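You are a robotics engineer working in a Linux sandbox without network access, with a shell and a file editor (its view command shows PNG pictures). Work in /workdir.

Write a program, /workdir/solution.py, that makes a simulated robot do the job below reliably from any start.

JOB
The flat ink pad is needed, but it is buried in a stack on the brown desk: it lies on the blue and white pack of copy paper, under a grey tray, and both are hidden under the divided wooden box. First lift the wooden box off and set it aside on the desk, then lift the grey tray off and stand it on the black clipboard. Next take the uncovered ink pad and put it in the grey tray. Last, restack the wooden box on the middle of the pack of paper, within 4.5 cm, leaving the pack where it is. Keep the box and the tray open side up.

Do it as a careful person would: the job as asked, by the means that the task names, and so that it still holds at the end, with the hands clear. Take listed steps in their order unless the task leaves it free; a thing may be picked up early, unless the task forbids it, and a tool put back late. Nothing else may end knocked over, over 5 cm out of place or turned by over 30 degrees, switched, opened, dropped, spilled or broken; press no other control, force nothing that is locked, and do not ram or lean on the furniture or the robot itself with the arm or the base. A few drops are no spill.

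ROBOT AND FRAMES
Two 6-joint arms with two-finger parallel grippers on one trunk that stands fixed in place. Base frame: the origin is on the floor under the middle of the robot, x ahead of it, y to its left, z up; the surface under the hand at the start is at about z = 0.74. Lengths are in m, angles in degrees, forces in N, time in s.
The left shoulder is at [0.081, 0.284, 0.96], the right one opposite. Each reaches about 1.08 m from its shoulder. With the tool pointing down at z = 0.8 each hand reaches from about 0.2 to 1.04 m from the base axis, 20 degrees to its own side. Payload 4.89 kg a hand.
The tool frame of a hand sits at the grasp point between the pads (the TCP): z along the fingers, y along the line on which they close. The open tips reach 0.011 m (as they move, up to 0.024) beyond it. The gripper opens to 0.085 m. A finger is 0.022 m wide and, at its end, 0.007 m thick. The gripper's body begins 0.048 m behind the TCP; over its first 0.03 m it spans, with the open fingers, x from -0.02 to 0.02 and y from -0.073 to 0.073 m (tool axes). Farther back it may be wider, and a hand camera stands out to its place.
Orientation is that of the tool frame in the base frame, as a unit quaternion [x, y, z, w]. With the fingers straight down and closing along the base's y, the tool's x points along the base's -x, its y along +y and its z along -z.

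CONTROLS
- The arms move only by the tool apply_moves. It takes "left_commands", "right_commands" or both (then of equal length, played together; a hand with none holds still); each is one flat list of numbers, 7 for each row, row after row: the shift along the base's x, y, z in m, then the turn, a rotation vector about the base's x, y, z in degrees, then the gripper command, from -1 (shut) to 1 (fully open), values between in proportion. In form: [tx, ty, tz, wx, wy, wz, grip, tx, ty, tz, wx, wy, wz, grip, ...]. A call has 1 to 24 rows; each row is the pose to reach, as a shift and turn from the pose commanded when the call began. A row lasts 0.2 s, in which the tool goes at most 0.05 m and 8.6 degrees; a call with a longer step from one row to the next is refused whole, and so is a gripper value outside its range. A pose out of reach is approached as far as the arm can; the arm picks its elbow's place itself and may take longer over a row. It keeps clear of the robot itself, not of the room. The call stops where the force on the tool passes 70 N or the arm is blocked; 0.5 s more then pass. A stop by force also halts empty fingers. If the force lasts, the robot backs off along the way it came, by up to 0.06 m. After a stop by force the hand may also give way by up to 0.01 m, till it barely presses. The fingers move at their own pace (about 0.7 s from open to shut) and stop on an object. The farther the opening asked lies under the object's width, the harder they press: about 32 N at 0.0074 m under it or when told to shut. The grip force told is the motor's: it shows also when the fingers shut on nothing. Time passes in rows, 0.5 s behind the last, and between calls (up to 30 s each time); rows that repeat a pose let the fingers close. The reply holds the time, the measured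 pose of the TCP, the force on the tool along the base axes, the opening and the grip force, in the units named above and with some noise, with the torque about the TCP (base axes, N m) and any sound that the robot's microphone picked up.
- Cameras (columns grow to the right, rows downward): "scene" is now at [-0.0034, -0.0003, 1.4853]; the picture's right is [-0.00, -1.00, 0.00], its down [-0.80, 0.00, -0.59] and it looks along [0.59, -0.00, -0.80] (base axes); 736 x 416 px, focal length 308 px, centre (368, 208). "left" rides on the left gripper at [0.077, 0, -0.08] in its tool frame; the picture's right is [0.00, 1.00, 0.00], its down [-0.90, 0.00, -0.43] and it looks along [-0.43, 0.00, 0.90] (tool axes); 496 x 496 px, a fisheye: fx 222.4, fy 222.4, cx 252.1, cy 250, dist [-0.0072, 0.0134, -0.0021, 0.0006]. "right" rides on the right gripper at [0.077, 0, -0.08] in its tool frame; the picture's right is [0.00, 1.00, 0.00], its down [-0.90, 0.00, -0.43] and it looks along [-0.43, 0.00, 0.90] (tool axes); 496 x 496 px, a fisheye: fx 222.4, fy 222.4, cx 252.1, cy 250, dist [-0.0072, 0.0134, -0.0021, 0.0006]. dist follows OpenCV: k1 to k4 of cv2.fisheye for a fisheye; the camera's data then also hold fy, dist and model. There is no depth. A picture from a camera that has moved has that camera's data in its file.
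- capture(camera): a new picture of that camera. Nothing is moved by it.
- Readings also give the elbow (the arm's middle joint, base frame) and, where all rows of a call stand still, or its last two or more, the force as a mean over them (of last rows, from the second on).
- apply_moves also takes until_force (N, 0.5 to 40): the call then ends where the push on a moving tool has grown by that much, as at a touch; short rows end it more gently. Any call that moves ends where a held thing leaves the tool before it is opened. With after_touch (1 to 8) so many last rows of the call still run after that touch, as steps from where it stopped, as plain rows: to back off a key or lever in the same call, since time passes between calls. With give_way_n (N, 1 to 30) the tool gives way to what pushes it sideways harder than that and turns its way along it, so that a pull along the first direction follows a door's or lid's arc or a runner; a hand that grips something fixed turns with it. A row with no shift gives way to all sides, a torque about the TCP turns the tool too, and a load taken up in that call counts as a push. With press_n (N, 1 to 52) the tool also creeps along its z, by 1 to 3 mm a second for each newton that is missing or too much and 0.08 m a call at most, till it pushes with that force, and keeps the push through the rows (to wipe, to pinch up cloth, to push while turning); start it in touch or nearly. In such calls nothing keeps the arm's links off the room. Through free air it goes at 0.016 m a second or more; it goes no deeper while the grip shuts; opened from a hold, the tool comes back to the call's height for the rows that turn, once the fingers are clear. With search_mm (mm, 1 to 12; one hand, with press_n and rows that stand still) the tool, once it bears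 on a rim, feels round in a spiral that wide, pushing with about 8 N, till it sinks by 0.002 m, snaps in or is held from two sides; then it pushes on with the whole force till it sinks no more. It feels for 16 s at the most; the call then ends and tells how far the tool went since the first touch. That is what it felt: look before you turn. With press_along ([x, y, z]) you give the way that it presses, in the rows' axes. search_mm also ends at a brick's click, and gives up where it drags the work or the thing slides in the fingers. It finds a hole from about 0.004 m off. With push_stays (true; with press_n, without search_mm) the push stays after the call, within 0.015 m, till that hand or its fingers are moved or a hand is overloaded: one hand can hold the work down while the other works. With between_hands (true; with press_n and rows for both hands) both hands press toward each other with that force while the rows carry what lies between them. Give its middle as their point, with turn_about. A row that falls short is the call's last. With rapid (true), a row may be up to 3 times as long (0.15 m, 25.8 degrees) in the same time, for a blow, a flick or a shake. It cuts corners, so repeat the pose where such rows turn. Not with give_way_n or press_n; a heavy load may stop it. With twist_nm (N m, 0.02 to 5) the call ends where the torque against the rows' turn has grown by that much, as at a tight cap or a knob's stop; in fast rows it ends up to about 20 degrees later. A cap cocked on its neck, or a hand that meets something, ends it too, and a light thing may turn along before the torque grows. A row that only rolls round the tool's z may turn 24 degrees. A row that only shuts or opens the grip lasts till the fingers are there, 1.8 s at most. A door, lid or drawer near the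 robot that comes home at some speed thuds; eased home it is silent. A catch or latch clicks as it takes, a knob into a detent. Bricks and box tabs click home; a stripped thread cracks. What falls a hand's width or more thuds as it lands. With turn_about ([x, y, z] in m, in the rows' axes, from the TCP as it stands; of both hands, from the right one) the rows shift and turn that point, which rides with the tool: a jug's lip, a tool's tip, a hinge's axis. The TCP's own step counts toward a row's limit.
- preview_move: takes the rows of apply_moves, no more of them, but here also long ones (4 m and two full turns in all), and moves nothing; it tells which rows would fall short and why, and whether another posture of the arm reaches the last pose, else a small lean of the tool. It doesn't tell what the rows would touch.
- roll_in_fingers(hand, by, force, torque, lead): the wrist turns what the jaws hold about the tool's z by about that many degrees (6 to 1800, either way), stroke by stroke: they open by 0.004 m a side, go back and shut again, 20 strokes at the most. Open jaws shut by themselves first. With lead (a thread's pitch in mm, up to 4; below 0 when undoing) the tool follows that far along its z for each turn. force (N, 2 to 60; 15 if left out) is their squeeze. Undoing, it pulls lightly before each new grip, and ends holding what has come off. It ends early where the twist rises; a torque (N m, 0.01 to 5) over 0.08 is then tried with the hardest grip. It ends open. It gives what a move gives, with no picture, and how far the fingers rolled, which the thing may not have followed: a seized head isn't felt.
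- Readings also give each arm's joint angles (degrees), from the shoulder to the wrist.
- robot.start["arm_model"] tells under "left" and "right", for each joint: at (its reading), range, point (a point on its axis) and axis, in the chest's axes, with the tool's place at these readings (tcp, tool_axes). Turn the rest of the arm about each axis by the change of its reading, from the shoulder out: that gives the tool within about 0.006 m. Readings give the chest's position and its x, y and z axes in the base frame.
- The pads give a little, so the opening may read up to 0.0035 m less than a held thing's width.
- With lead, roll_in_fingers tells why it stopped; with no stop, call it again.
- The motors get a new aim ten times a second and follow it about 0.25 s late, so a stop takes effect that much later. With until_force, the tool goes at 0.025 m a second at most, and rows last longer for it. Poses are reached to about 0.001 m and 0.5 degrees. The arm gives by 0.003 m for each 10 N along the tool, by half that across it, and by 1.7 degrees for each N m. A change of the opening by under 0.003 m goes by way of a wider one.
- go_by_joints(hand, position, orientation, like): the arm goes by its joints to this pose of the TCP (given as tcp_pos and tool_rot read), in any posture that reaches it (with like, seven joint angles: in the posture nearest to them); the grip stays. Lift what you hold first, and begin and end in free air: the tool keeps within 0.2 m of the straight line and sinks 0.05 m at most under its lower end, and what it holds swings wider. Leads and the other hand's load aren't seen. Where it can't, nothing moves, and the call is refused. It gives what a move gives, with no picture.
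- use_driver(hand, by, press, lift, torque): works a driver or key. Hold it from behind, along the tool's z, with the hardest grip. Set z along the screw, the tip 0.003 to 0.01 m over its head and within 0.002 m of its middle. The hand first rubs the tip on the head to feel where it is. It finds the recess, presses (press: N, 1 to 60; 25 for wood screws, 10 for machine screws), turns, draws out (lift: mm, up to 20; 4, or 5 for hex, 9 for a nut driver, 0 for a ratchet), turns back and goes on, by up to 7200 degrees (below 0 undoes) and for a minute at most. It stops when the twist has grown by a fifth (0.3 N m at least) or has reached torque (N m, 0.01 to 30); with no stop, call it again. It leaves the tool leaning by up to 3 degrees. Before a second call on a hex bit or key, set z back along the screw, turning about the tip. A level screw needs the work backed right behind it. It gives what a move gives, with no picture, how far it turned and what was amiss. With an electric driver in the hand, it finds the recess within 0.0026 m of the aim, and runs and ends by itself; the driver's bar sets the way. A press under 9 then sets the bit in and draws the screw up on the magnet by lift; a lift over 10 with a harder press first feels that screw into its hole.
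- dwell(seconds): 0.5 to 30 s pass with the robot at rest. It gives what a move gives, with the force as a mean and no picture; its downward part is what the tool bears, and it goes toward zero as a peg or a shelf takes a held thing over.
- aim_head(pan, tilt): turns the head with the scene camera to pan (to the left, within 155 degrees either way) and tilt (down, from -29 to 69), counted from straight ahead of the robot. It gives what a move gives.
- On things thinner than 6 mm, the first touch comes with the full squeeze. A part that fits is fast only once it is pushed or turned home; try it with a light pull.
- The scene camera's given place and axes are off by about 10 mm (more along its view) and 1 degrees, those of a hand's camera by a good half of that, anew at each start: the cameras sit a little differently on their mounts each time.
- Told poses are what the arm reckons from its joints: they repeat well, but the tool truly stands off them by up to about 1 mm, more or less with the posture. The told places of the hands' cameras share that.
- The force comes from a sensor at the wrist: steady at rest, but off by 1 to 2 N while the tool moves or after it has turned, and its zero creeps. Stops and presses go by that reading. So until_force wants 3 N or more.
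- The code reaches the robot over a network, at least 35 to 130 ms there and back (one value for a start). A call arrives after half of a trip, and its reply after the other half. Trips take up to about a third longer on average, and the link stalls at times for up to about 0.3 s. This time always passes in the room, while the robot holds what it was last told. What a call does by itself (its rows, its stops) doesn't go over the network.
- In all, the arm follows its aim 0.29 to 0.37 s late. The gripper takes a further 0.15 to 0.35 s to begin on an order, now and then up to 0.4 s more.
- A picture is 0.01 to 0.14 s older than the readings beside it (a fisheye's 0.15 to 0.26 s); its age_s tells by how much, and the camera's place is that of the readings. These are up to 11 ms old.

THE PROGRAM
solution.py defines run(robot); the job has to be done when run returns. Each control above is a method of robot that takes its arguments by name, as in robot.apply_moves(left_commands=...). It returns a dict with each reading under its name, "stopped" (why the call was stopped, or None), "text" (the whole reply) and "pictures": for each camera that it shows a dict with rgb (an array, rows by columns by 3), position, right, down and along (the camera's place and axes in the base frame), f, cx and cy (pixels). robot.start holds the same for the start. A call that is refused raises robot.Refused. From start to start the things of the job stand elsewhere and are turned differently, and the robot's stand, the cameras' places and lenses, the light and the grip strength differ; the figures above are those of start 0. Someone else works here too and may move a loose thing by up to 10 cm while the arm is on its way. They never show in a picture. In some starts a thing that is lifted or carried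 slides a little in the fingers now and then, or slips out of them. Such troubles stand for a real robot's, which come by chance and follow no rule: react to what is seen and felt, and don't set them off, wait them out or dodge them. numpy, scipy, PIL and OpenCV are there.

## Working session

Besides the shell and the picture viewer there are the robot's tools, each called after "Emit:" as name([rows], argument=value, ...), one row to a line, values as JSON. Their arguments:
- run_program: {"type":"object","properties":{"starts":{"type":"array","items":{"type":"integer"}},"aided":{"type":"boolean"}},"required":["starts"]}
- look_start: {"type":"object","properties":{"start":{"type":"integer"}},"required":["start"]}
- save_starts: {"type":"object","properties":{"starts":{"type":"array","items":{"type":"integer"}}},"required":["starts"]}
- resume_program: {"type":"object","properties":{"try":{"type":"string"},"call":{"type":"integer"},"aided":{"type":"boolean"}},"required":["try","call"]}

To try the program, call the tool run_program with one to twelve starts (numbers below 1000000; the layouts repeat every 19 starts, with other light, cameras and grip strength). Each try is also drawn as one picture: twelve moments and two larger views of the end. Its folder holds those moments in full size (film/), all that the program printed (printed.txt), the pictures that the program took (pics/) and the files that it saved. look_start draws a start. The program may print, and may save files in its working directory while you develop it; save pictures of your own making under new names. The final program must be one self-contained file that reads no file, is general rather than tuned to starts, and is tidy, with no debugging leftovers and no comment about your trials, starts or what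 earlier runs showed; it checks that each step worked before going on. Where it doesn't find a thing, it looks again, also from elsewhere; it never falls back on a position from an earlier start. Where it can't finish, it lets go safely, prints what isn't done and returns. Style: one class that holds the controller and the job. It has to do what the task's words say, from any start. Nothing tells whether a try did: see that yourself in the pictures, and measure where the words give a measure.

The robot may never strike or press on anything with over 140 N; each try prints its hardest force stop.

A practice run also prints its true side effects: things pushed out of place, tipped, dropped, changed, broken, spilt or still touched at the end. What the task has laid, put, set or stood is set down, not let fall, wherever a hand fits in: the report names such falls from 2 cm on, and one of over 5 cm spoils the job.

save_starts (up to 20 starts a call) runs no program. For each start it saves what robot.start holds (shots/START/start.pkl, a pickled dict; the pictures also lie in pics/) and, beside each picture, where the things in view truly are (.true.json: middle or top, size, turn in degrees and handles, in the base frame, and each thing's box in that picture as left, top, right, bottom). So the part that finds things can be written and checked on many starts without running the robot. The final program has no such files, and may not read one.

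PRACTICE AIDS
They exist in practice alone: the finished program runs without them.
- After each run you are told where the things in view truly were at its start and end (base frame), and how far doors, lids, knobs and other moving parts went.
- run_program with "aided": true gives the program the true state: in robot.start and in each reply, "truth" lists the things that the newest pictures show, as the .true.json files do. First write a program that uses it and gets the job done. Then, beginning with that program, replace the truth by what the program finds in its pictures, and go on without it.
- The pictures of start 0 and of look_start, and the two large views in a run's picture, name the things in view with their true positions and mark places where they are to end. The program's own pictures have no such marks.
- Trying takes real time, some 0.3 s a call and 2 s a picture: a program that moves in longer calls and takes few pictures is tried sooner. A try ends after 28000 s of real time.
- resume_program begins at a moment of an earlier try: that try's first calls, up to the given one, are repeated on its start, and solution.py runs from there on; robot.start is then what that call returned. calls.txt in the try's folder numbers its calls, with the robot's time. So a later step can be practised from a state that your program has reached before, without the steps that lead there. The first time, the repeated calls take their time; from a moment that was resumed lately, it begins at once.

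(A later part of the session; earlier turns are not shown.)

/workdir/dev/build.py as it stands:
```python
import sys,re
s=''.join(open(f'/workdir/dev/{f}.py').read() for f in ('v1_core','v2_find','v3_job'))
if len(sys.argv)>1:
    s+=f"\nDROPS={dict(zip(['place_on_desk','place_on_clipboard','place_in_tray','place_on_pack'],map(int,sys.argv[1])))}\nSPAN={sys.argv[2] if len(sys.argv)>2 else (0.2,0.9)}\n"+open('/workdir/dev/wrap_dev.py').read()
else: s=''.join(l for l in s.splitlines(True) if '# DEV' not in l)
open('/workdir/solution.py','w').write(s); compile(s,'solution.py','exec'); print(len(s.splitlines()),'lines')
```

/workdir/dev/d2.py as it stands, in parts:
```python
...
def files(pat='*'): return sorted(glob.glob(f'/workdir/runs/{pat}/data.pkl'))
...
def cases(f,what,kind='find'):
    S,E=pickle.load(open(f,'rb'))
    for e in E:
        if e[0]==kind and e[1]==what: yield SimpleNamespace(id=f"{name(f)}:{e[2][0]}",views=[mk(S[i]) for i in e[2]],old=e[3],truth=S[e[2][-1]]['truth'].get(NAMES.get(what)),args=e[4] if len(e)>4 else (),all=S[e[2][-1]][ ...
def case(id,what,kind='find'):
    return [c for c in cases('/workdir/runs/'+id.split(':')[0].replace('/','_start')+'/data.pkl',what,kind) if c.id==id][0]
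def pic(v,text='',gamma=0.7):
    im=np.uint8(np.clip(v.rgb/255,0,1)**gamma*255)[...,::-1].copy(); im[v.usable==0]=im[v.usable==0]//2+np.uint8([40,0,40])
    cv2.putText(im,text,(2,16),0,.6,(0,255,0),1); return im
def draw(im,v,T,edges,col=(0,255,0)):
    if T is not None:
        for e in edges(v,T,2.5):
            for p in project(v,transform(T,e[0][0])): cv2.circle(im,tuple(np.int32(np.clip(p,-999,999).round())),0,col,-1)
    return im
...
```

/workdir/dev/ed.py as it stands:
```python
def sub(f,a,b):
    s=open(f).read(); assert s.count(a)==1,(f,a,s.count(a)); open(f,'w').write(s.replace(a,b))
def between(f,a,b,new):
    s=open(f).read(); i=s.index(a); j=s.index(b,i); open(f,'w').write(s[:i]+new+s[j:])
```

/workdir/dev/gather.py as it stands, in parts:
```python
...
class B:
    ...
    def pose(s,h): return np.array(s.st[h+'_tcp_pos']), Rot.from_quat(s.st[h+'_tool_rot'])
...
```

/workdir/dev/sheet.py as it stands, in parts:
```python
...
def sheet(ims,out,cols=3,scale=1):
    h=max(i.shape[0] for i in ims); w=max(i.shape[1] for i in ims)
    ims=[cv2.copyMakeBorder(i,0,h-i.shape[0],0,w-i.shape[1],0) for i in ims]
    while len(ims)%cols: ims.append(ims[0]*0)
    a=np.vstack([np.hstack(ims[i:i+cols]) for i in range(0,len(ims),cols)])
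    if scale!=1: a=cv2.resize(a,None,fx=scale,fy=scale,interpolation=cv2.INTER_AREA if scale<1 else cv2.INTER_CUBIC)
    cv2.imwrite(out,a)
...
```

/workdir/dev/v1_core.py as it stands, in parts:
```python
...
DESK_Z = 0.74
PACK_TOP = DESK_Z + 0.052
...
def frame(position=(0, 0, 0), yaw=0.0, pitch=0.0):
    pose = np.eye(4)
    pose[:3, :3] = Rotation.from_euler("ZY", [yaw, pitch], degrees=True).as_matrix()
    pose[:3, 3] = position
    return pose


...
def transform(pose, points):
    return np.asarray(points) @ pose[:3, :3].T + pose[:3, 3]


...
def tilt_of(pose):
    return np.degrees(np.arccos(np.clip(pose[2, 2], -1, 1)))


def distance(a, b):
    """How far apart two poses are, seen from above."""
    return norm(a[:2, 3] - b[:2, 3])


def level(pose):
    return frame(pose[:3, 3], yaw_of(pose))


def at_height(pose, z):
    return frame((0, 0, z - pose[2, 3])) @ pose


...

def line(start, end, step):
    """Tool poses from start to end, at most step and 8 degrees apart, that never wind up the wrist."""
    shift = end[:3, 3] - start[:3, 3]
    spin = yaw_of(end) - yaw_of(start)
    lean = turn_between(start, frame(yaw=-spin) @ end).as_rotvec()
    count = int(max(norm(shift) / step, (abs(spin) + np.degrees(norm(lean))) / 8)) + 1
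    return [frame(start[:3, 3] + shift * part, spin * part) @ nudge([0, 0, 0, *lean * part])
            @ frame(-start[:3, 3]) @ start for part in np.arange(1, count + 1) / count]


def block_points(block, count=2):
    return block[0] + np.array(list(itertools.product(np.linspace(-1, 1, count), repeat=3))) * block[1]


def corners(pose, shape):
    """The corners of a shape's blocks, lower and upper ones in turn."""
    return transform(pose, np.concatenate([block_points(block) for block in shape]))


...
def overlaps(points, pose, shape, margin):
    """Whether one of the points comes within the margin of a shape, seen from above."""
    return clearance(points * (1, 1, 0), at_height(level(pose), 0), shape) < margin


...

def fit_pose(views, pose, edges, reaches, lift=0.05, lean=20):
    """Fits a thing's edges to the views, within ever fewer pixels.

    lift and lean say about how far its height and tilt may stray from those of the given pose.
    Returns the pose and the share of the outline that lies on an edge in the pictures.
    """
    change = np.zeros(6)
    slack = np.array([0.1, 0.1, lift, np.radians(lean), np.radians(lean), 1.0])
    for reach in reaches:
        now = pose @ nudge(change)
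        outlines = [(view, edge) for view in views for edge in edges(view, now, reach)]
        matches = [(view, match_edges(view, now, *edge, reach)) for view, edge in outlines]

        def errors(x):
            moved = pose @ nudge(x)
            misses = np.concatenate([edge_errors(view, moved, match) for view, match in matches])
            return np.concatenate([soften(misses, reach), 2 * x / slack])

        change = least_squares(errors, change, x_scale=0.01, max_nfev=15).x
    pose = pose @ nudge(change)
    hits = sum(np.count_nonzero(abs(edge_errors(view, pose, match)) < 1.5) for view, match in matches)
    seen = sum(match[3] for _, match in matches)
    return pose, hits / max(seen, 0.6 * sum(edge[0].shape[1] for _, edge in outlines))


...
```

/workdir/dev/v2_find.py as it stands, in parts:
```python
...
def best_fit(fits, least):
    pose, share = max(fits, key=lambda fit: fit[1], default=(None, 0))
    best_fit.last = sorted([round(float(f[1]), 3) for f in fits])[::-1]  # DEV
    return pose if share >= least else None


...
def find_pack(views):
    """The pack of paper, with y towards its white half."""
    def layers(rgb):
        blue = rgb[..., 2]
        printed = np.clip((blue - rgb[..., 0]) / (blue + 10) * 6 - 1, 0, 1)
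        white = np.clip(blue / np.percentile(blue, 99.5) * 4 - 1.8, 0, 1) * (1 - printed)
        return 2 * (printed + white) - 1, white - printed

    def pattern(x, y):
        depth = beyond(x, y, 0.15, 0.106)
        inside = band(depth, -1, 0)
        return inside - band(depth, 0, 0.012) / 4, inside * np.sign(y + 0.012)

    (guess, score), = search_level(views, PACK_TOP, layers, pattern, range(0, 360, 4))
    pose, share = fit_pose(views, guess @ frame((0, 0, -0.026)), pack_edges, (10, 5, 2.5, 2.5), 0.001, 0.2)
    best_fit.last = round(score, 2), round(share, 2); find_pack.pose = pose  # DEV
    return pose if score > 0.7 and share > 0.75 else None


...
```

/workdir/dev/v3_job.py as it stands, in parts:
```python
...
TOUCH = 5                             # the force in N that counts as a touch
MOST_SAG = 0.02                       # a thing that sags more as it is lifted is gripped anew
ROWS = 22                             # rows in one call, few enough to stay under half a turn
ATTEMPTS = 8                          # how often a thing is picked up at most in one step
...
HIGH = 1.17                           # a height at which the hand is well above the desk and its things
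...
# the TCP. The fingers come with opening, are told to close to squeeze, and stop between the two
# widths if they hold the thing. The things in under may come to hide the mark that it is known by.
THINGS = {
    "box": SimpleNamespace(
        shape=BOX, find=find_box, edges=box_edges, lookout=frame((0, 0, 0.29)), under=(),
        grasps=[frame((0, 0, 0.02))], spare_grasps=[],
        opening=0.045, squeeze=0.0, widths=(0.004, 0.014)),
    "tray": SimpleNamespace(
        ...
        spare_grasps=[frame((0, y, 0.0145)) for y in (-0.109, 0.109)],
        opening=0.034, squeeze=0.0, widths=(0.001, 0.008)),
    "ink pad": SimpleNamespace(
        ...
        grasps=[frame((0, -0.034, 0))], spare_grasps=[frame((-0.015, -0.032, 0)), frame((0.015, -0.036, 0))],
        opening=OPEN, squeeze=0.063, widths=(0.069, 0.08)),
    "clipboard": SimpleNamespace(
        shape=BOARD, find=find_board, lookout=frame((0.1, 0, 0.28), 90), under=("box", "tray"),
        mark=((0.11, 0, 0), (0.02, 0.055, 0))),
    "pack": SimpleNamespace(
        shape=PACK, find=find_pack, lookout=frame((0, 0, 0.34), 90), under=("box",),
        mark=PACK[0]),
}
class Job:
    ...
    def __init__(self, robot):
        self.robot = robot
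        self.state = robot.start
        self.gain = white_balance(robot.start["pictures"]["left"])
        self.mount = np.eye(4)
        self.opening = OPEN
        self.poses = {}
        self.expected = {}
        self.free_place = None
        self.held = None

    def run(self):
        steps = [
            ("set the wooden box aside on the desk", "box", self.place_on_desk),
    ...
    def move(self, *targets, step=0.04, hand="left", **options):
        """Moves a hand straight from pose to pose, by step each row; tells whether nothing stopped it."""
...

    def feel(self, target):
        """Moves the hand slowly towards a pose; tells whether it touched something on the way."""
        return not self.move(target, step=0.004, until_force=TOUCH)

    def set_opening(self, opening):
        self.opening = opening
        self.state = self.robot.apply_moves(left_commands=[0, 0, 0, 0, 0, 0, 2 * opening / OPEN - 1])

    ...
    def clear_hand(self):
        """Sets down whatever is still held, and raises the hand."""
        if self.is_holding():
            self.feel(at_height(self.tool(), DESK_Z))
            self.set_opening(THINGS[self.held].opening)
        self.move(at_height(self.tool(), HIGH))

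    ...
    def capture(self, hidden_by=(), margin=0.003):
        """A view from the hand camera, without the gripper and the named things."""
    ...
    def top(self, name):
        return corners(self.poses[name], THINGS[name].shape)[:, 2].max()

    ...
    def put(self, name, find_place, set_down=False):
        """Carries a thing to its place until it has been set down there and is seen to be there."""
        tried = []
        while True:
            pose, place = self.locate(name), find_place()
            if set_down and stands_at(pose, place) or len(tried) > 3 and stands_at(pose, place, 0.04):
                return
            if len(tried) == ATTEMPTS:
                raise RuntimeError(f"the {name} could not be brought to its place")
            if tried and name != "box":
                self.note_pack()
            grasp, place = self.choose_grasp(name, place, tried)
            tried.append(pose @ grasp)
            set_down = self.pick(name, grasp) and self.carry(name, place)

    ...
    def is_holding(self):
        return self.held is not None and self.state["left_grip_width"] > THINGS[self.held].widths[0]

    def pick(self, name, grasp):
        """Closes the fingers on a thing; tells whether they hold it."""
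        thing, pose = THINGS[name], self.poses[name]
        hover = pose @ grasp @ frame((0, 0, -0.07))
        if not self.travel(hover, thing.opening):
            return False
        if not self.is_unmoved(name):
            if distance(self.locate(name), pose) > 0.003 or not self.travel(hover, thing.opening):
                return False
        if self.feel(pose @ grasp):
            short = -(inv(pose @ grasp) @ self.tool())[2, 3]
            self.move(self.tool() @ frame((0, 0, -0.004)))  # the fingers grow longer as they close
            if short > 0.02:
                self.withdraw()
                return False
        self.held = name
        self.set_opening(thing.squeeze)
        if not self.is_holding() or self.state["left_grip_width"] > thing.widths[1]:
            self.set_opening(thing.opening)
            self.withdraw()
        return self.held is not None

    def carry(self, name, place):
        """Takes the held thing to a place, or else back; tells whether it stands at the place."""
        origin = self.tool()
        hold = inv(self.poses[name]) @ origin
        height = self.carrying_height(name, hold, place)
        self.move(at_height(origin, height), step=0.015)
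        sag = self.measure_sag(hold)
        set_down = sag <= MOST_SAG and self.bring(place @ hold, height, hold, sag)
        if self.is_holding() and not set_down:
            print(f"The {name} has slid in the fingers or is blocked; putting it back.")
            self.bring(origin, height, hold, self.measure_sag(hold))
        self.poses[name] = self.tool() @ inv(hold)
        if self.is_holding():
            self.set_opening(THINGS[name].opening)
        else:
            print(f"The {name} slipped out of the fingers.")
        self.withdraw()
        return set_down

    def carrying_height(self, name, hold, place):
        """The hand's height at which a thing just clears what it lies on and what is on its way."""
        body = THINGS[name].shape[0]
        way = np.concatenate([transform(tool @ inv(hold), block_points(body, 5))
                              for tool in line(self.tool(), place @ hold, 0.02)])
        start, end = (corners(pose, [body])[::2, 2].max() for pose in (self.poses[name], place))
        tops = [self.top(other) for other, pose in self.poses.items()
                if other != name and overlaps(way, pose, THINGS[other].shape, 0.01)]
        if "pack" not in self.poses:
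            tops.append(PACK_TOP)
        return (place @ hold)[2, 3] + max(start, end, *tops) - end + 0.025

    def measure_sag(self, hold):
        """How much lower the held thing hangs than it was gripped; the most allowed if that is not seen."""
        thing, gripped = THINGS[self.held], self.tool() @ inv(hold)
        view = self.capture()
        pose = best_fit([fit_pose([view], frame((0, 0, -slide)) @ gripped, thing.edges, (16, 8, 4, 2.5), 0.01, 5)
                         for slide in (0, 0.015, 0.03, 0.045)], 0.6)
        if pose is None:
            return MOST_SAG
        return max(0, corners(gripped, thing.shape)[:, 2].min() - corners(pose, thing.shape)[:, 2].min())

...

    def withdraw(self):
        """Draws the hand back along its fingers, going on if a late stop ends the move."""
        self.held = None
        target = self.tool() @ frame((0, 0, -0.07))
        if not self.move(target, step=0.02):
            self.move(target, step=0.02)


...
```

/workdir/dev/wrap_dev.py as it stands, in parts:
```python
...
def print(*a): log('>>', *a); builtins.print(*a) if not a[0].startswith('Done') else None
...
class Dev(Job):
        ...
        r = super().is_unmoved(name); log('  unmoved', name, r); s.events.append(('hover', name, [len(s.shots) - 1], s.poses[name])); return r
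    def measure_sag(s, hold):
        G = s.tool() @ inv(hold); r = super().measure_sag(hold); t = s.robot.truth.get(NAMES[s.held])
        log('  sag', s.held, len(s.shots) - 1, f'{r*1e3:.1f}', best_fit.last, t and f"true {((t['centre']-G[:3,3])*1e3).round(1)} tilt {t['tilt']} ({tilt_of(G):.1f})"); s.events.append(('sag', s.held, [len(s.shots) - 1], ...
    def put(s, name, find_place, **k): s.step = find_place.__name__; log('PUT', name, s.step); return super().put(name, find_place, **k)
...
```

```bash
cd /workdir/dev; export OMP_NUM_THREADS=1; cat > t3.py <<'EOF'
from d2 import *
ims=[]
for id,w in [('021/0:17','box'),('021/21:59','box'),('021/0:31','tray'),('021/0:52','ink pad')]:
    c=case(id,w,'sag'); v=c.views[0]; im=pic(v,id); draw(im,v,c.old,THINGS[w].edges)
    T,s=fit_pose([v],c.old,THINGS[w].edges,(16,8,4,2.5),0.01,5); draw(im,v,T,THINGS[w].edges,(0,0,255)); ims.append(im)
    D=inv(c.old)@T; print(id,s,D[:3,3]*1e3,Rotation.from_matrix(D[:3,:3]).as_rotvec(degrees=True))
sheet(ims,'/workdir/v/t.png',2,1.2)
EOF
python3 t3.py
```

```text
021/0:17 0.5128205128205128 [ 1.51758873 18.99902047  1.49800042] [-3.46938698  0.15879164 -1.6815078 ]
021/21:59 0.6684027777777778 [-0.67506865 34.17896778 -0.42222076] [-5.91636786 -1.23269408  1.47731974]
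021/0:31 0.5808080808080808 [2.98330403 2.22915221 4.88408279] [-0.69395425  4.43319944 -1.74888581]
021/0:52 0.5934959349593496 [2.273141   3.36212607 1.4797911 ] [ 1.23470522  0.43175684 -0.35589361]
```

View /workdir/v/t.png

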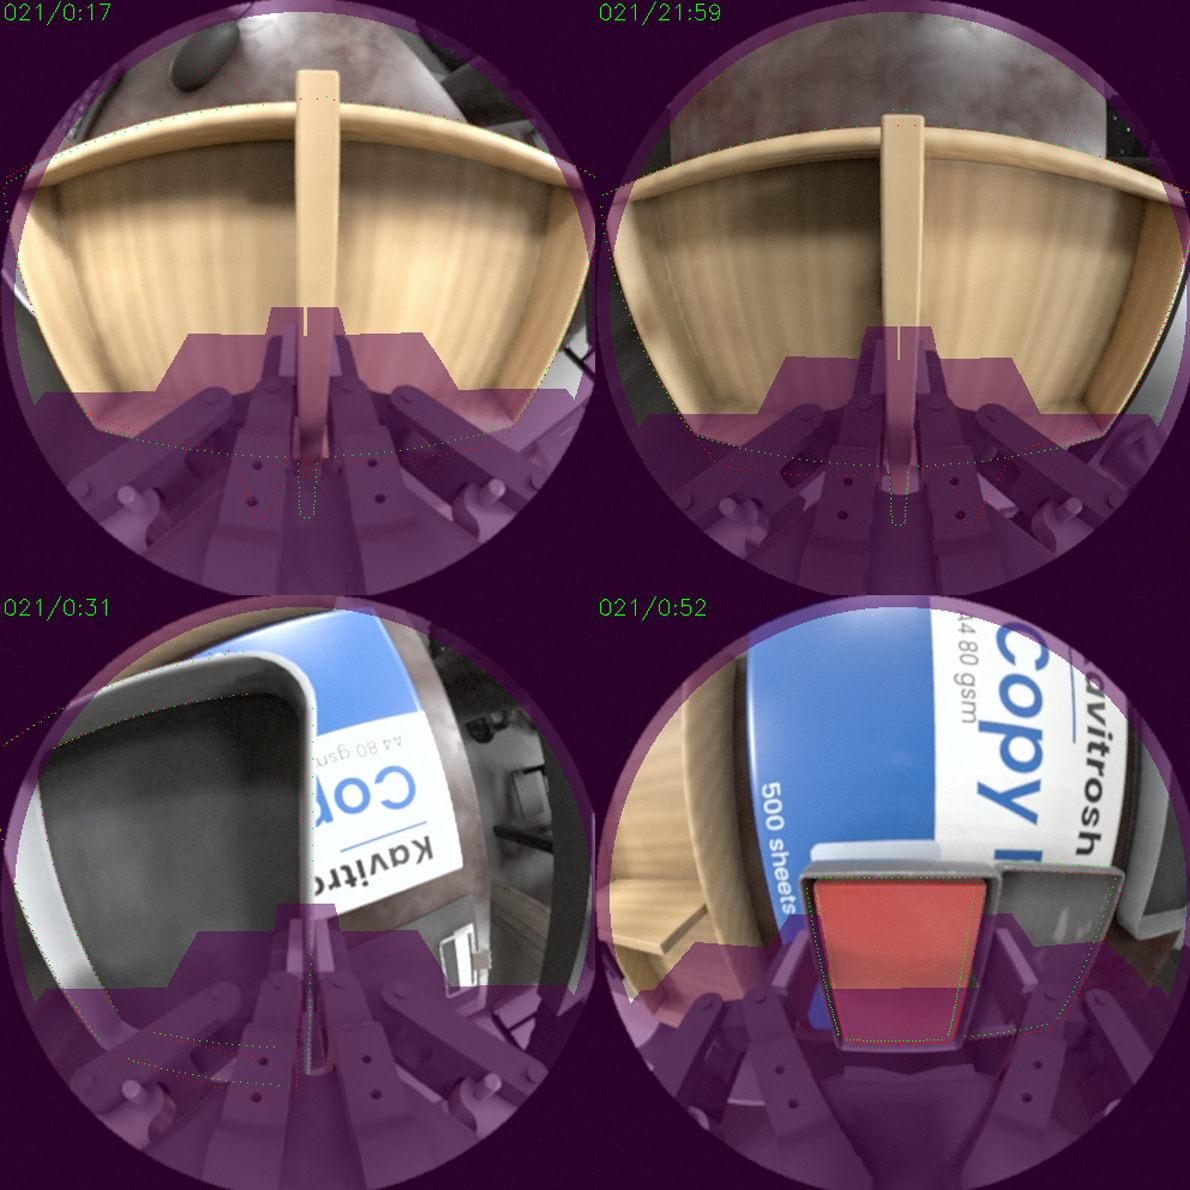

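```bash
cd /workdir/dev; export OMP_NUM_THREADS=1; python3 - <<'EOF'
from ed import *
sub('v1_core.py','def fit_pose(views, pose, edges, reaches, lift=0.05, lean=20):','def fit_pose(views, pose, edges, reaches, lift=0.05, lean=20, shift=0.1):')
sub('v1_core.py',"lift and lean say about how far its height and tilt may stray from those of the given pose.","lift, lean and shift say about how far its height, tilt and place may stray from the given pose.")
sub('v1_core.py',"slack = np.array([0.1, 0.1, lift,","slack = np.array([shift, shift, lift,")
EOF
cat > t3.py <<'EOF'
from d2 import *
from multiprocessing import Pool
def sag(v,G,w,par):
    th=THINGS[w]; fits=[fit_pose([v],frame((0,0,-s))@G,th.edges,(16,8,4,2.5),*par) for s in (0,0.015,0.03,0.045)]
    T,s=max(fits,key=lambda f:f[1]); return 1e3*(corners(G,th.shape)[:,2].min()-corners(T,th.shape)[:,2].min()),s
def one(a):
    w,par=a; out=[]
    for f in files('021*'):
        for i,c in enumerate(cases(f,w,'sag')):
            t=1e3*(c.old[2,3]-c.truth['centre'][2])
            if t>20: continue
            up=[0,0.01,0.024,0.04][i%4]
            s,sh=sag(c.views[0],frame((0,0,up))@c.old,w,par); out.append((s-t-1e3*up,sh))
    o=np.array(out); return f"{w} {par} err {o[:,0].round().astype(int)} share min {o[:,1].min():.2f}"
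with Pool(2) as p: print('\n'.join(p.map(one,[(w,par) for w in ('box','tray','ink pad') for par in [(0.02,2,0.001),(0.02,1,0.0005)]])))
EOF
python3 t3.py
```

```text
box (0.02, 2, 0.001) err [ 3  1 -1  2 -2 -1  0  1  1  1 -1  0  0 -3  0  2  1  0 -2 -2 -1 -2  0 -1 -3 -1  0 -1 -1 -3 -3 -2] share min 0.55
box (0.02, 1, 0.0005) err [ 3  1 -1  2 -2  0 -1  0  3  1 -2  0  1 -3 -4  3  1  0 -2 -2 -2 -2  0 -1  0 -2  0 -1 -2 -3 -3 -2] share min 0.55
tray (0.02, 2, 0.001) err [-1 -2 -1  1  1 31 -4  4  0  0  1  2 -1 -5 -4 -1 -1] share min 0.53
tray (0.02, 1, 0.0005) err [32 -2 -1  0  2 -3  2  2 -1  0  1 -1  0 -4 -4 -2 -3] share min 0.55
ink pad (0.02, 2, 0.001) err [-2 -1 -2 -2  2  2  3  4  1  3  1  3  2  1  0  1  1  1] share min 0.50
ink pad (0.02, 1, 0.0005) err [-2 -2 -3 -3  2  2  3  3  2  3  1  3  2  1  0  1  1  0] share min 0.50
```

```bash
cd /workdir/dev; python3 - <<'EOF'
from ed import *
J='v3_job.py'
between(J,'    def carry(','    def withdraw(','''    def carry(self, name, place):
        """Takes the held thing to a place, or else back; tells whether it stands at the place."""
        self.move(self.route(place)[0], step=0.015)
        set_down = self.bring(place)
        if self.is_holding() and not set_down:
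            print(f"The {name} has slid in the fingers or is blocked; putting it back.")
            self.bring(self.poses[name])
        self.poses[name] = self.tool() @ self.in_hand
        if not self.is_holding():
            print(f"The {name} slipped out of the fingers.")
        self.let_go(set_down)
        return set_down

    def route(self, place, extra=0.0):
        """Tool poses that take the held thing to above a place, just clear of what lies beneath it."""
        thing, target = THINGS[self.held], place @ inv(self.in_hand)
        body = thing.shape[0]
        tops = {name: self.top(name) for name in self.poses}
        tops[self.held] = corners(self.poses[self.held], [body])[::2, 2].max()  # what it lay on
        lowest = DESK_Z + 0.02 if "pack" in self.poses else PACK_TOP
        start = level(self.tool() @ self.in_hand) @ inv(self.in_hand)
        route = []
        for tool in start, *line(start, target, 0.008, 3):
            points = transform(tool @ self.in_hand, block_points(body, 13))
            ground = max([lowest] + [top for name, top in tops.items()
                                     if overlaps(points, self.poses[name], THINGS[name].shape, 0.02)])
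            route.append(frame((0, 0, ground + thing.gap + extra - points[:, 2].min())) @ tool)
        return route

    def measure_sag(self):
        """How much lower the held thing hangs than it was gripped; the most allowed if that is not seen."""
        thing, gripped = THINGS[self.held], self.tool() @ self.in_hand
        view = self.capture()
        sags = []
        for slide in (0, 0.015, 0.03, 0.045):
            pose, share = fit_pose([view], frame((0, 0, -slide)) @ gripped, thing.edges, (16, 8, 4, 2.5), 0.02, 2, 0.001)
            sag = max(0, corners(gripped, thing.shape)[:, 2].min() - corners(pose, thing.shape)[:, 2].min())
            sags.append((sag, share - 3 * sag))
        return best_fit(sags + [(MOST_SAG, 0.38)], 0)

    def bring(self, place):
        """Feels its way to a place in stages and lowers the held thing; tells whether it stands there.

        The hand goes higher where the thing has sagged or catches on something.
        """
        origin, extra = self.poses[self.held], 0
        for _ in range(STAGES):
            if not self.is_holding():
                break
            sag, now = self.measure_sag(), self.tool() @ self.in_hand
            if sag > MOST_SAG and distance(now, origin) < distance(now, place):
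                break
            route = self.route(place, max(sag - 0.004, 0) + extra)
            if self.feel(*route[:ROWS // 2]):
                extra += 0.02
            elif len(route) <= ROWS // 2 and self.is_holding():
                touched = self.feel(frame((0, 0, -0.02)) @ place @ inv(self.in_hand))
                short = (self.tool() @ self.in_hand)[2, 3] - sag - place[2, 3]
                return touched and self.is_holding() and short < 0.02
        return False

    def let_go(self, resting):
        """Opens the fingers, once what they hold rests on something, and draws the hand back."""
        if self.is_holding() and not resting:
            self.feel(at_height(self.tool(), DESK_Z))
        if self.is_holding():
            self.set_opening(THINGS[self.held].opening)
        self.withdraw()

''')
sub(J,'''        set_down = self.bring(place)
        if self.is_holding() and not set_down:
            print(f"The {name} has slid in the fingers or is blocked; putting it back.")
            self.bring(self.poses[name])
''','''        resting = set_down = self.bring(place)
        if self.is_holding() and not set_down:
            print(f"The {name} has slid in the fingers or is blocked; putting it back.")
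            resting = self.bring(self.poses[name])
''')
sub(J,'self.let_go(set_down)','self.let_go(resting)')
sub(J,'''        if self.is_holding():
            self.feel(at_height(self.tool(), DESK_Z))
            self.set_opening(THINGS[self.held].opening)
        self.move(at_height(self.tool(), HIGH))''','''        if self.is_holding():
            self.let_go(resting=False)
        self.move(at_height(self.tool(), HIGH))''')
between(J,'    def feel(','    def set_opening','''    def feel(self, *targets):
        """Moves the hand slowly from pose to pose; tells whether a touch stopped it on the way."""
        return not self.move(*targets, step=0.004, until_force=TOUCH)

''')
sub(J,'        self.held = name\n','        self.held = name\n')
sub(J,'''        if not self.is_holding() or self.state["left_grip_width"] > thing.widths[1]:''','''        self.in_hand = inv(self.tool()) @ pose
        if not self.is_holding() or self.state["left_grip_width"] > thing.widths[1]:''')
sub(J,'''        self.held = None

    def run''','''        self.held = None
        self.in_hand = None

    def run''')
sub(J,'ROWS = 22 ','STAGES = 12                           # in how many stages a thing is carried at most\nROWS = 22 ')
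sub(J,'widths=(0.004, 0.014))','widths=(0.004, 0.014), gap=0.025)')
sub(J,'widths=(0.001, 0.008))','widths=(0.001, 0.008), gap=0.02)')
sub(J,'widths=(0.069, 0.08))','widths=(0.069, 0.08), gap=0.013)')
sub(J,"# widths if they hold the thing. The things in under may come to hide the mark that it is known by.","# widths if they hold the thing. It is carried at gap above what lies beneath it. The things in\n# under may come to hide the mark that it is known by.")
sub(J,'if tried and name != "box":','if name != "box":')
sub(J,'under=("box",),\n','under=("box", "tray"),\n')
sub('v2_find.py','score > 0.7 and share > 0.75','score > 0.48 and share > 0.58')
C='v1_core.py'
sub(C,'def line(start, end, step):','def line(start, end, step, turn=8):')
sub(C,'at most step and 8 degrees apart','at most step and turn apart')
sub(C,'np.degrees(norm(lean))) / 8))','np.degrees(norm(lean))) / turn))')
W='wrap_dev.py'
sub(W,'measure_sag(s, hold)','measure_sag(s)'); sub(W,'s.tool() @ inv(hold); r = super().measure_sag(hold)','s.tool() @ s.in_hand; r = super().measure_sag()')
sub(W,'''tilt {t['tilt']} ({tilt_of(G):.1f})")''','''tilt {t['tilt']} ({tilt_of(G):.1f}) z {t['centre'][2]}")''')
EOF
python3 build.py 0000
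```

```text
1016 lines
```

Emit:
run_program(starts=[21,12,2,19,15], aided=true)

```text
start 21: the program ran to its end; ended at 1088 s after 610 calls; force stops 0; side effects: none; picture: runs/022_start21/film.png
truly, at the start (base frame, m): divided box middle [0.555, 0.137, 0.892], turned 0.0 degrees; brown desk middle [0.52, -0.415, 0.37], turned -90.0 degrees; ball tray middle [0.55, 0.132, 0.825], turned 0.0 degrees; clipboard middle [0.451, 0.347, 0.746], turned 0.0 degrees; ream of paper middle [0.5, 0.13, 0.766], turned 0.0 degrees; computer mouse middle [0.479, -0.278, 0.758], turned -78.0 degrees; clipboard clip middle [0.552, 0.347, 0.751], turned to -0.0 degrees (shut 0.0, open 30.0); computer power button middle [0.427, -0.385, 0.817], slid to -0.0 (shut 0.0, open 0.003); computer screen middle [0.442, -0.57, 0.964], turned to -0.2 degrees (shut 0.0, open 12.0)
truly, at the end (base frame, m): divided box middle [0.557, 0.122, 0.892], turned 0.0 degrees; brown desk middle [0.52, -0.415, 0.37], turned -90.0 degrees; ball tray middle [0.55, 0.13, 0.825], turned 0.0 degrees; clipboard middle [0.451, 0.347, 0.746], turned 0.0 degrees; ream of paper middle [0.5, 0.13, 0.766], turned 0.0 degrees; computer screen middle [0.442, -0.57, 0.964], turned to -0.2 degrees (shut 0.0, open 12.0); computer power button middle [0.427, -0.385, 0.817], slid to -0.0 (shut 0.0, open 0.003); computer mouse middle [0.479, -0.278, 0.758], turned -78.0 degrees
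truly, parts that move: clipboard clip turns from 0 (shut) to 30 (open) degrees: -0 at the start, -0 to -0 on the way, -0 at the end; computer power button slides from 0 (shut) to 3 (open) mm: -0 at the start, -0 to -0 on the way, -0 at the end; computer screen turns from 0 (shut) to 12 (open) degrees: -0.2 at the start, -0.2 to -0.2 on the way, -0.2 at the end
The box has slid in the fingers or is blocked; putting it back.
The box has slid in the fingers or is blocked; putting it back.
The box has slid in the fingers or is blocked; putting it back.
The box has slid in the fingers or is blocked; putting it back.
The box has slid in the fingers or is blocked; putting it back.
The box has slid in the fingers or is blocked; putting it back.
The box has slid in the fingers or is blocked; putting it back.
The box has slid in the fingers or is blocked; putting it back.
Stopped: the box could not be brought to its place. Not done: set the wooden box aside on the desk; stand the grey tray on the clipboard; put the ink pad in the tray; restack the box on the pack of paper.

start 12: the program ran to its end; ended at 1091 s after 609 calls; force stops 0; side effects: none; picture: runs/022_start12/film.png
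truly, at the start (base frame, m): divided box middle [0.555, 0.137, 0.892], turned 0.0 degrees; brown desk middle [0.52, -0.415, 0.37], turned -90.0 degrees; ball tray middle [0.55, 0.132, 0.825], turned 0.0 degrees; clipboard middle [0.585, 0.396, 0.746], turned -144.0 degrees; ream of paper middle [0.5, 0.13, 0.766], turned 0.0 degrees; clipboard clip middle [0.502, 0.337, 0.751], turned to -0.0 degrees (shut 0.0, open 30.0); computer mouse middle [0.479, -0.278, 0.758], turned -78.0 degrees; computer power button middle [0.427, -0.385, 0.817], slid to -0.0 (shut 0.0, open 0.003); computer screen middle [0.442, -0.57, 0.964], turned to -0.2 degrees (shut 0.0, open 12.0)
truly, at the end (base frame, m): divided box middle [0.557, 0.137, 0.892], turned -1.0 degrees; brown desk middle [0.52, -0.415, 0.37], turned -90.0 degrees; ball tray middle [0.55, 0.132, 0.825], turned 0.0 degrees; clipboard middle [0.585, 0.396, 0.746], turned -144.0 degrees; ream of paper middle [0.5, 0.13, 0.766], turned 0.0 degrees; computer screen middle [0.442, -0.57, 0.964], turned to -0.2 degrees (shut 0.0, open 12.0); computer power button middle [0.427, -0.385, 0.817], slid to -0.0 (shut 0.0, open 0.003); computer mouse middle [0.479, -0.278, 0.758], turned -78.0 degrees
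truly, parts that move: clipboard clip turns from 0 (shut) to 30 (open) degrees: -0 at the start, -0 to -0 on the way, -0 at the end; computer power button slides from 0 (shut) to 3 (open) mm: -0 at the start, -0 to -0 on the way, -0 at the end; computer screen turns from 0 (shut) to 12 (open) degrees: -0.2 at the start, -0.2 to -0.2 on the way, -0.2 at the end
The box has slid in the fingers or is blocked; putting it back.
The box has slid in the fingers or is blocked; putting it back.
The box has slid in the fingers or is blocked; putting it back.
The box has slid in the fingers or is blocked; putting it back.
The box has slid in the fingers or is blocked; putting it back.
The box has slid in the fingers or is blocked; putting it back.
The box has slid in the fingers or is blocked; putting it back.
The box has slid in the fingers or is blocked; putting it back.
Stopped: the box could not be brought to its place. Not done: set the wooden box aside on the desk; stand the grey tray on the clipboard; put the ink pad in the tray; restack the box on the pack of paper.

start 2: the program ran to its end; ended at 1063 s after 608 calls; force stops 0; side effects: none; picture: runs/022_start2/film.png
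truly, at the start (base frame, m): divided box middle [0.555, 0.137, 0.892], turned 0.0 degrees; brown desk middle [0.52, -0.415, 0.37], turned -90.0 degrees; ball tray middle [0.55, 0.132, 0.825], turned 0.0 degrees; clipboard middle [0.451, 0.347, 0.746], turned 0.0 degrees; ream of paper middle [0.5, 0.13, 0.766], turned 0.0 degrees; clipboard clip middle [0.552, 0.347, 0.751], turned to -0.0 degrees (shut 0.0, open 30.0); computer mouse middle [0.479, -0.278, 0.758], turned -78.0 degrees; computer power button middle [0.427, -0.385, 0.817], slid to -0.0 (shut 0.0, open 0.003); mouse cord middle [0.358, -0.41, 0.751]
truly, at the end (base frame, m): divided box middle [0.556, 0.12, 0.892], turned -1.0 degrees; brown desk middle [0.52, -0.415, 0.37], turned -90.0 degrees; ball tray middle [0.55, 0.13, 0.825], turned 0.0 degrees; clipboard middle [0.451, 0.347, 0.746], turned 0.0 degrees; ream of paper middle [0.5, 0.13, 0.766], turned 0.0 degrees; computer screen middle [0.442, -0.57, 0.964], turned to -0.2 degrees (shut 0.0, open 12.0); computer power button middle [0.427, -0.385, 0.817], slid to -0.0 (shut 0.0, open 0.003); computer mouse middle [0.479, -0.278, 0.758], turned -78.0 degrees
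truly, parts that move: clipboard clip turns from 0 (shut) to 30 (open) degrees: -0 at the start, -0 to -0 on the way, -0 at the end; computer power button slides from 0 (shut) to 3 (open) mm: -0 at the start, -0 to -0 on the way, -0 at the end; computer screen turns from 0 (shut) to 12 (open) degrees: -0.2 at the start, -0.2 to -0.2 on the way, -0.2 at the end
The box has slid in the fingers or is blocked; putting it back.
The box has slid in the fingers or is blocked; putting it back.
The box has slid in the fingers or is blocked; putting it back.
The box has slid in the fingers or is blocked; putting it back.
The box has slid in the fingers or is blocked; putting it back.
The box has slid in the fingers or is blocked; putting it back.
The box has slid in the fingers or is blocked; putting it back.
The box has slid in the fingers or is blocked; putting it back.
Stopped: the box could not be brought to its place. Not done: set the wooden box aside on the desk; stand the grey tray on the clipboard; put the ink pad in the tray; restack the box on the pack of paper.

start 19: the program ran to its end; ended at 1107 s after 608 calls; force stops 0; side effects: none; picture: runs/022_start19/film.png
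truly, at the start (base frame, m): divided box middle [0.555, 0.137, 0.892], turned 0.0 degrees; brown desk middle [0.52, -0.415, 0.37], turned -90.0 degrees; ball tray middle [0.55, 0.132, 0.825], turned 0.0 degrees; clipboard middle [0.437, 0.384, 0.746], turned -176.0 degrees; ream of paper middle [0.5, 0.13, 0.766], turned 0.0 degrees; computer mouse middle [0.479, -0.278, 0.758], turned -78.0 degrees; computer power button middle [0.427, -0.385, 0.817], slid to -0.0 (shut 0.0, open 0.003); clipboard clip middle [0.336, 0.377, 0.751], turned to -0.0 degrees (shut 0.0, open 30.0)
truly, at the end (base frame, m): divided box middle [0.556, 0.137, 0.892], turned 0.0 degrees; brown desk middle [0.52, -0.415, 0.37], turned -90.0 degrees; ball tray middle [0.55, 0.133, 0.825], turned 0.0 degrees; clipboard middle [0.437, 0.384, 0.746], turned -176.0 degrees; ream of paper middle [0.5, 0.13, 0.766], turned 0.0 degrees; computer screen middle [0.442, -0.57, 0.964], turned to -0.2 degrees (shut 0.0, open 12.0); computer power button middle [0.427, -0.385, 0.817], slid to -0.0 (shut 0.0, open 0.003); computer mouse middle [0.479, -0.278, 0.758], turned -78.0 degrees
truly, parts that move: computer power button slides from 0 (shut) to 3 (open) mm: -0 at the start, -0 to -0 on the way, -0 at the end; clipboard clip turns from 0 (shut) to 30 (open) degrees: -0 at the start, -0 to -0 on the way, -0 at the end; computer screen turns from 0 (shut) to 12 (open) degrees: -0.2 at the start, -0.2 to -0.2 on the way, -0.2 at the end
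The box has slid in the fingers or is blocked; putting it back.
The box has slid in the fingers or is blocked; putting it back.
The box has slid in the fingers or is blocked; putting it back.
The box has slid in the fingers or is blocked; putting it back.
The box has slid in the fingers or is blocked; putting it back.
The box has slid in the fingers or is blocked; putting it back.
The box has slid in the fingers or is blocked; putting it back.
The box has slid in the fingers or is blocked; putting it back.
Stopped: the box could not be brought to its place. Not done: set the wooden box aside on the desk; stand the grey tray on the clipboard; put the ink pad in the tray; restack the box on the pack of paper.

start 15: the program ran to its end; ended at 1083 s after 611 calls; force stops 0; side effects: none; picture: runs/022_start15/film.png
truly, at the start (base frame, m): divided box middle [0.555, 0.137, 0.892], turned 0.0 degrees; brown desk middle [0.52, -0.415, 0.37], turned -90.0 degrees; ball tray middle [0.55, 0.132, 0.825], turned 0.0 degrees; clipboard middle [0.62, 0.401, 0.746], turned -161.0 degrees; ream of paper middle [0.5, 0.13, 0.766], turned 0.0 degrees; clipboard clip middle [0.524, 0.369, 0.751], turned to -0.0 degrees (shut 0.0, open 30.0); computer mouse middle [0.479, -0.278, 0.758], turned -78.0 degrees; computer power button middle [0.427, -0.385, 0.817], slid to -0.0 (shut 0.0, open 0.003); computer screen middle [0.442, -0.57, 0.964], turned to -0.2 degrees (shut 0.0, open 12.0); mouse cord middle [0.358, -0.41, 0.751]
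truly, at the end (base frame, m): divided box middle [0.556, 0.139, 0.891], turned 0.0 degrees; brown desk middle [0.52, -0.415, 0.37], turned -90.0 degrees; ball tray middle [0.55, 0.133, 0.825], turned 1.0 degrees; clipboard middle [0.62, 0.401, 0.746], turned -161.0 degrees; ream of paper middle [0.5, 0.13, 0.766], turned 0.0 degrees; computer screen middle [0.442, -0.57, 0.964], turned to -0.2 degrees (shut 0.0, open 12.0); computer power button middle [0.427, -0.385, 0.817], slid to -0.0 (shut 0.0, open 0.003); computer mouse middle [0.479, -0.278, 0.758], turned -78.0 degrees
truly, parts that move: clipboard clip turns from 0 (shut) to 30 (open) degrees: -0 at the start, -0 to -0 on the way, -0 at the end; computer power button slides from 0 (shut) to 3 (open) mm: -0 at the start, -0 to -0 on the way, -0 at the end; computer screen turns from 0 (shut) to 12 (open) degrees: -0.2 at the start, -0.2 to -0.2 on the way, -0.2 at the end
The box has slid in the fingers or is blocked; putting it back.
The box has slid in the fingers or is blocked; putting it back.
The box has slid in the fingers or is blocked; putting it back.
The box has slid in the fingers or is blocked; putting it back.
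The box has slid in the fingers or is blocked; putting it back.
The box has slid in the fingers or is blocked; putting it back.
The box has slid in the fingers or is blocked; putting it back.
The box has slid in the fingers or is blocked; putting it back.
Stopped: the box could not be brought to its place. Not done: set the wooden box aside on the desk; stand the grey tray on the clipboard; put the ink pad in the tray; restack the box on the pack of paper.
```

```bash
cd /workdir; for f in runs/022*/log.txt; do echo $f; grep -E 'sag|carried|>>|find pack' $f | grep -v Done | sed -E 's/\[(0\.[0-9]+|1\.0), [^]]*\]/\1/' | cut -c1-110; done | head -90; sed -n '/carry ink/,/carried/p' runs/022_start21/log.txt | cut -c1-130 | head -16;  sed -n '/carry tray/,/carried/p' runs/022_start21/log.txt | cut -c1-130 | head -16
```

```text
runs/022_start12/log.txt
  sag box 15 1.0 0.676 true [ 0.1 -0.5 -0.9] tilt 0 (0.1) z 0.934
  sag box 16 1.9 0.661 true [ 0.6  0.3 -1.5] tilt 0 (0.3) z 0.934
  sag box 17 1.9 0.669 true [ 0.7 -0.  -1.4] tilt 0 (0.3) z 0.934
  sag box 18 3.0 0.674 true [-0.2 -0.5 -1.4] tilt 0 (0.2) z 0.934
  sag box 19 3.1 0.674 true [-0.6 -0.  -1.2] tilt 0 (0.1) z 0.934
  sag box 20 3.3 0.681 true [-0.5 -0.4 -0.9] tilt 0 (0.1) z 0.934
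  sag box 21 2.4 0.667 true [-0.8 -0.1 -1.1] tilt 0 (0.4) z 0.934
  sag box 22 2.4 0.667 true [ 0.2 -0.6 -1.6] tilt 0 (0.4) z 0.934
  sag box 23 2.9 0.658 true [ 0.1 -1.3 -1. ] tilt 0 (0.3) z 0.934
  sag box 24 2.3 0.668 true [ 0.  -0.4 -1. ] tilt 1 (0.4) z 0.934
  sag box 25 3.4 0.656 true [ 0.  -0.4 -1.3] tilt 0 (0.2) z 0.935
  sag box 26 3.6 0.664 true [-0.  -0.7 -1. ] tilt 0 (0.4) z 0.934
>> The box has slid in the fingers or is blocked; putting it back.
  sag box 27 2.4 0.661 true [-0.2 -0.6 -1.1] tilt 0 (0.3) z 0.934
  sag box 28 2.3 0.652 true [-0.6 -0.5 -1. ] tilt 1 (1.3) z 0.939
  sag box 29 0.0 0.659 true [ 0.5 -0.4 -1.9] tilt 3 (2.6) z 0.941
  sag box 30 0.0 0.663 true [ 0.3 -0.2 -0.9] tilt 3 (3.4) z 0.946
  carried False
  sag box 36 0.1 0.683 true [ 0.7  0.  -0.6] tilt 0 (0.4) z 0.934
  sag box 37 1.4 0.67 true [-0.5  0.8 -0.3] tilt 0 (0.1) z 0.935
  sag box 38 1.3 0.583 true [ 0.5  0.  -1. ] tilt 0 (0.2) z 0.934
  sag box 39 4.3 0.558 true [ 0.1  0.3 -5.8] tilt 0 (0.2) z 0.93
  sag box 40 5.3 0.619 true [-0.2  0.9 -5. ] tilt 0 (0.4) z 0.93
  sag box 41 5.8 0.657 true [ 0.2  0.9 -5. ] tilt 0 (0.1) z 0.931
  sag box 42 6.8 0.677 true [ 0.4  0.1 -5.4] tilt 0 (0.1) z 0.932
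  sag box 43 6.9 0.685 true [-0.4  0.2 -6. ] tilt 1 (0.4) z 0.932
  sag box 44 5.3 0.691 true [-0.4 -0.  -5.6] tilt 1 (0.4) z 0.932
  sag box 45 6.1 0.687 true [-0.3 -0.  -5.9] tilt 0 (0.2) z 0.931
  sag box 46 6.0 0.687 true [-0.3 -0.  -5.8] tilt 0 (0.2) z 0.931
  sag box 47 6.9 0.676 true [-0.5  0.1 -5.8] tilt 0 (0.3) z 0.932
>> The box has slid in the fingers or is blocked; putting it back.
  sag box 48 6.6 0.685 true [-0.7  0.4 -5.1] tilt 1 (0.4) z 0.933
  sag box 49 4.3 0.569 true [ 0.2 -0.1 -5.5] tilt 2 (1.5) z 0.937
  sag box 50 6.8 0.646 true [ 0.3 -0.3 -6. ] tilt 2 (1.9) z 0.937
  sag box 51 7.8 0.706 true [ 0.3 -0.  -5.2] tilt 4 (3.5) z 0.944
  carried False
  sag box 57 0.3 0.671 true [ 0.3 -0.3 -0.9] tilt 0 (0.2) z 0.934
  sag box 58 1.3 0.643 true [-0.2  0.5 -0.3] tilt 0 (0.4) z 0.934
  sag box 59 3.0 0.646 true [-0.3 -0.2 -0.3] tilt 0 (0.2) z 0.935
  sag box 60 1.0 0.68 true [-0.1 -0.1 -0.8] tilt 1 (0.4) z 0.934
  sag box 61 2.5 0.672 true [ 0.3  0.5 -0.6] tilt 0 (0.4) z 0.934
  sag box 62 2.6 0.675 true [ 0.3  0.  -0.3] tilt 0 (0.1) z 0.934
  sag box 63 2.3 0.668 true [-0.2  0.1 -1.1] tilt 0 (0.1) z 0.934
  sag box 64 3.4 0.673 true [ 0.4 -0.2 -0.8] tilt 0 (0.3) z 0.934
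  sag box 65 1.9 0.661 true [ 0.5  0.1 -0.8] tilt 0 (0.1) z 0.934
  sag box 66 3.2 0.665 true [ 0.4  0.2 -1. ] tilt 0 (0.2) z 0.933
  sag box 67 1.6 0.67 true [ 0.   0.1 -1.3] tilt 0 (0.3) z 0.934
  sag box 68 1.8 0.669 true [-0.1  0.2 -0.7] tilt 0 (0.3) z 0.934
>> The box has slid in the fingers or is blocked; putting it back.
  sag box 69 3.1 0.665 true [-0.2  0.3 -0.7] tilt 0 (0.2) z 0.934
  sag box 70 1.8 0.669 true [-0.7 -0.1 -0.9] tilt 2 (1.5) z 0.939
  sag box 71 0.0 0.639 true [-0.2  0.1 -0.8] tilt 2 (2.1) z 0.941
  sag box 72 1.6 0.67 true [-0.3  0.4 -1.3] tilt 4 (3.9) z 0.945
  carried False
  sag box 78 0.9 0.677 true [ 0.9  0.3 -1. ] tilt 0 (0.1) z 0.934
  sag box 79 1.3 0.672 true [-0.1  0.3 -1.2] tilt 0 (0.1) z 0.934
  sag box 80 1.9 0.612 true [ 0.5  1.1 -1.2] tilt 0 (0.4) z 0.934
  sag box 81 5.6 0.634 true [ 0.5  1.  -7.2] tilt 0 (0.4) z 0.928
  sag box 82 8.6 0.649 true [ 0.   1.1 -7.9] tilt 0 (0.1) z 0.929
  sag box 83 7.7 0.683 true [ 0.1  0.1 -7.6] tilt 0 (0.1) z 0.932
  sag box 84 9.1 0.679 true [-0.   1.1 -7.9] tilt 0 (0.2) z 0.931
  sag box 85 7.3 0.7 true [-0.   0.1 -7.4] tilt 0 (0.4) z 0.933
  sag box 86 8.6 0.696 true [-0.2  0.2 -7.6] tilt 0 (0.1) z 0.93
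  sag box 87 8.5 0.689 true [-0.5  0.2 -7.5] tilt 0 (0.1) z 0.933
  sag box 88 9.2 0.679 true [ 0.3  0.2 -7.6] tilt 0 (0.4) z 0.932
  sag box 89 8.6 0.688 true [ 0.3  0.2 -7.7] tilt 0 (0.1) z 0.932
>> The box has slid in the fingers or is blocked; putting it back.
  sag box 90 8.5 0.689 true [ 0.3  0.1 -7.7] tilt 0 (0.1) z 0.933
  sag box 91 8.2 0.618 true [  0.5   0.3 -10.5] tilt 2 (1.6) z 0.934
  sag box 92 9.5 0.711 true [  0.9   0.8 -10.1] tilt 2 (2.0) z 0.936
  sag box 93 10.8 0.745 true [  1.   -0.3 -10.8] tilt 3 (3.6) z 0.941
  carried False
  sag box 99 0.5 0.681 true [ 0.1  0.1 -0.1] tilt 0 (0.3) z 0.934
  sag box 100 0.7 0.617 true [ 0.1  0.1 -0.4] tilt 0 (0.1) z 0.935
  sag box 101 0.4 0.618 true [ 0.8  0.6 -1. ] tilt 0 (0.4) z 0.934
  sag box 102 0.5 0.546 true [ 1.   0.7 -0.7] tilt 0 (0.3) z 0.934
  sag box 103 0.0 0.603 true [-0.   0.7 -0.6] tilt 0 (0.1) z 0.934
  sag box 104 1.3 0.615 true [ 0.3  0.7 -0.6] tilt 0 (0.2) z 0.934
  sag box 105 1.5 0.631 true [ 0.2  0.1 -0.8] tilt 0 (0.2) z 0.934
  sag box 106 2.0 0.637 true [ 0.4  0.8 -0.4] tilt 0 (0.2) z 0.935
  sag box 107 0.9 0.64 true [ 0.4  0.  -0.6] tilt 0 (0.3) z 0.934
  sag box 108 2.7 0.627 true [ 0.1  0.9 -0.8] tilt 1 (0.5) z 0.934
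  sag box 109 0.1 0.643 true [ 0.4  0.  -1.1] tilt 0 (0.4) z 0.934
  sag box 110 3.1 0.642 true [ 1.   0.6 -0.4] tilt 0 (0.3) z 0.935
>> The box has slid in the fingers or is blocked; putting it back.
  sag box 111 0.6 0.641 true [ 0.7  0.7 -0.2] tilt 0 (0.3) z 0.934
  sag box 112 3.8 0.6 true [ 1.1  0.6 -5.9] tilt 1 (1.6) z 0.935
  sag box 113 5.6 0.651 true [ 1.   0.4 -6.1] tilt 2 (2.2) z 0.936
  sag box 114 5.4 0.722 true [ 0.7 -0.6 -6.9] tilt 4 (4.0) z 0.942
```

```bash
cd /workdir; sed -n '/carry box/,/carried/p' runs/022_start21/log.txt | grep -v sag | cut -c1-150 | head -20; sed -n '/def line/,/^$/p' dev/v1_core.py
```

```text
  carry box [ 0.5263 -0.1229  0.789 ] yaw -93.0 tilt 0.0
    l t79.9 n3 [0.5555, 0.1356, 0.9555] F[0.3, -0.7, -6.9] w0.0079 30.3 
    l t86.3 n21 [0.5476, 0.0677, 0.9551] F[1.1, 0.7, -5.7] w0.0079 30.6 
    l t92.8 n21 [0.5408, 0.0065, 0.9555] F[1.6, 1.1, -6.8] w0.0079 30.8 
    l t99.2 n21 [0.5347, -0.0458, 0.9556] F[0.6, 0.4, -6.3] w0.0079 30.9 
    l t103.7 n11 [0.5306, -0.082, 0.9556] F[0.8, 0.5, -6.9] w0.0079 30.5 
    l t108.2 n11 [0.529, -0.1025, 0.9551] F[0.0, 0.6, -5.7] w0.0079 31.0 
    l t112.7 n11 [0.5272, -0.1128, 0.9558] F[0.9, -0.3, -5.9] w0.0079 30.4 
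    l t117.1 n11 [0.5269, -0.1179, 0.9555] F[-0.1, 0.1, -5.8] w0.0079 30.9 
    l t121.5 n11 [0.5274, -0.1211, 0.9549] F[-0.1, 0.4, -6.2] w0.0079 30.5 
    l t125.8 n11 [0.5268, -0.1213, 0.9554] F[0.5, -0.4, -6.1] w0.0079 31.0 
    l t130.1 n11 [0.5266, -0.1221, 0.9556] F[-0.1, 0.2, -6.2] w0.0079 30.4 
    l t134.5 n11 [0.5267, -0.1222, 0.9557] F[-0.1, -0.5, -5.9] w0.0079 31.0 
    l t138.9 n11 [0.5266, -0.1223, 0.9547] F[-0.1, 0.1, -5.9] w0.0079 30.7 
>> The box has slid in the fingers or is blocked; putting it back.
    l t145.4 n21 [0.5352, -0.0458, 0.9611] F[-1.1, -0.3, -5.9] w0.0079 30.4 
    l t152.1 n22 [0.544, 0.0302, 0.9635] F[-1.6, -0.4, -6.4] w0.0079 30.6 
    l t158.7 n22 [0.5517, 0.0974, 0.9663] F[-0.9, -0.2, -5.6] w0.0079 31.2 
    l t165.1 n21 [0.5555, 0.1375, 0.9727] F[-0.9, 0.3, -5.9] w0.0079 31.2 
    l t169.3 n21 [0.5555, 0.137, 0.9131] F[0.1, 0.3, -4.8] w0.0079 31.1 stopped in row 18 (left hand): the force on the tool changed by as much as was
def line(start, end, step, turn=8):
    """Tool poses from start to end, at most step and turn apart, that never wind up the wrist."""
    shift = end[:3, 3] - start[:3, 3]
    spin = yaw_of(end) - yaw_of(start)
    lean = turn_between(start, frame(yaw=-spin) @ end).as_rotvec()
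    count = int(max(norm(shift) / step, (abs(spin) + np.degrees(norm(lean))) / turn)) + 1
    return [frame(start[:3, 3] + shift * part, spin * part) @ nudge([0, 0, 0, *lean * part])
            @ frame(-start[:3, 3]) @ start for part in np.arange(1, count + 1) / count]
```

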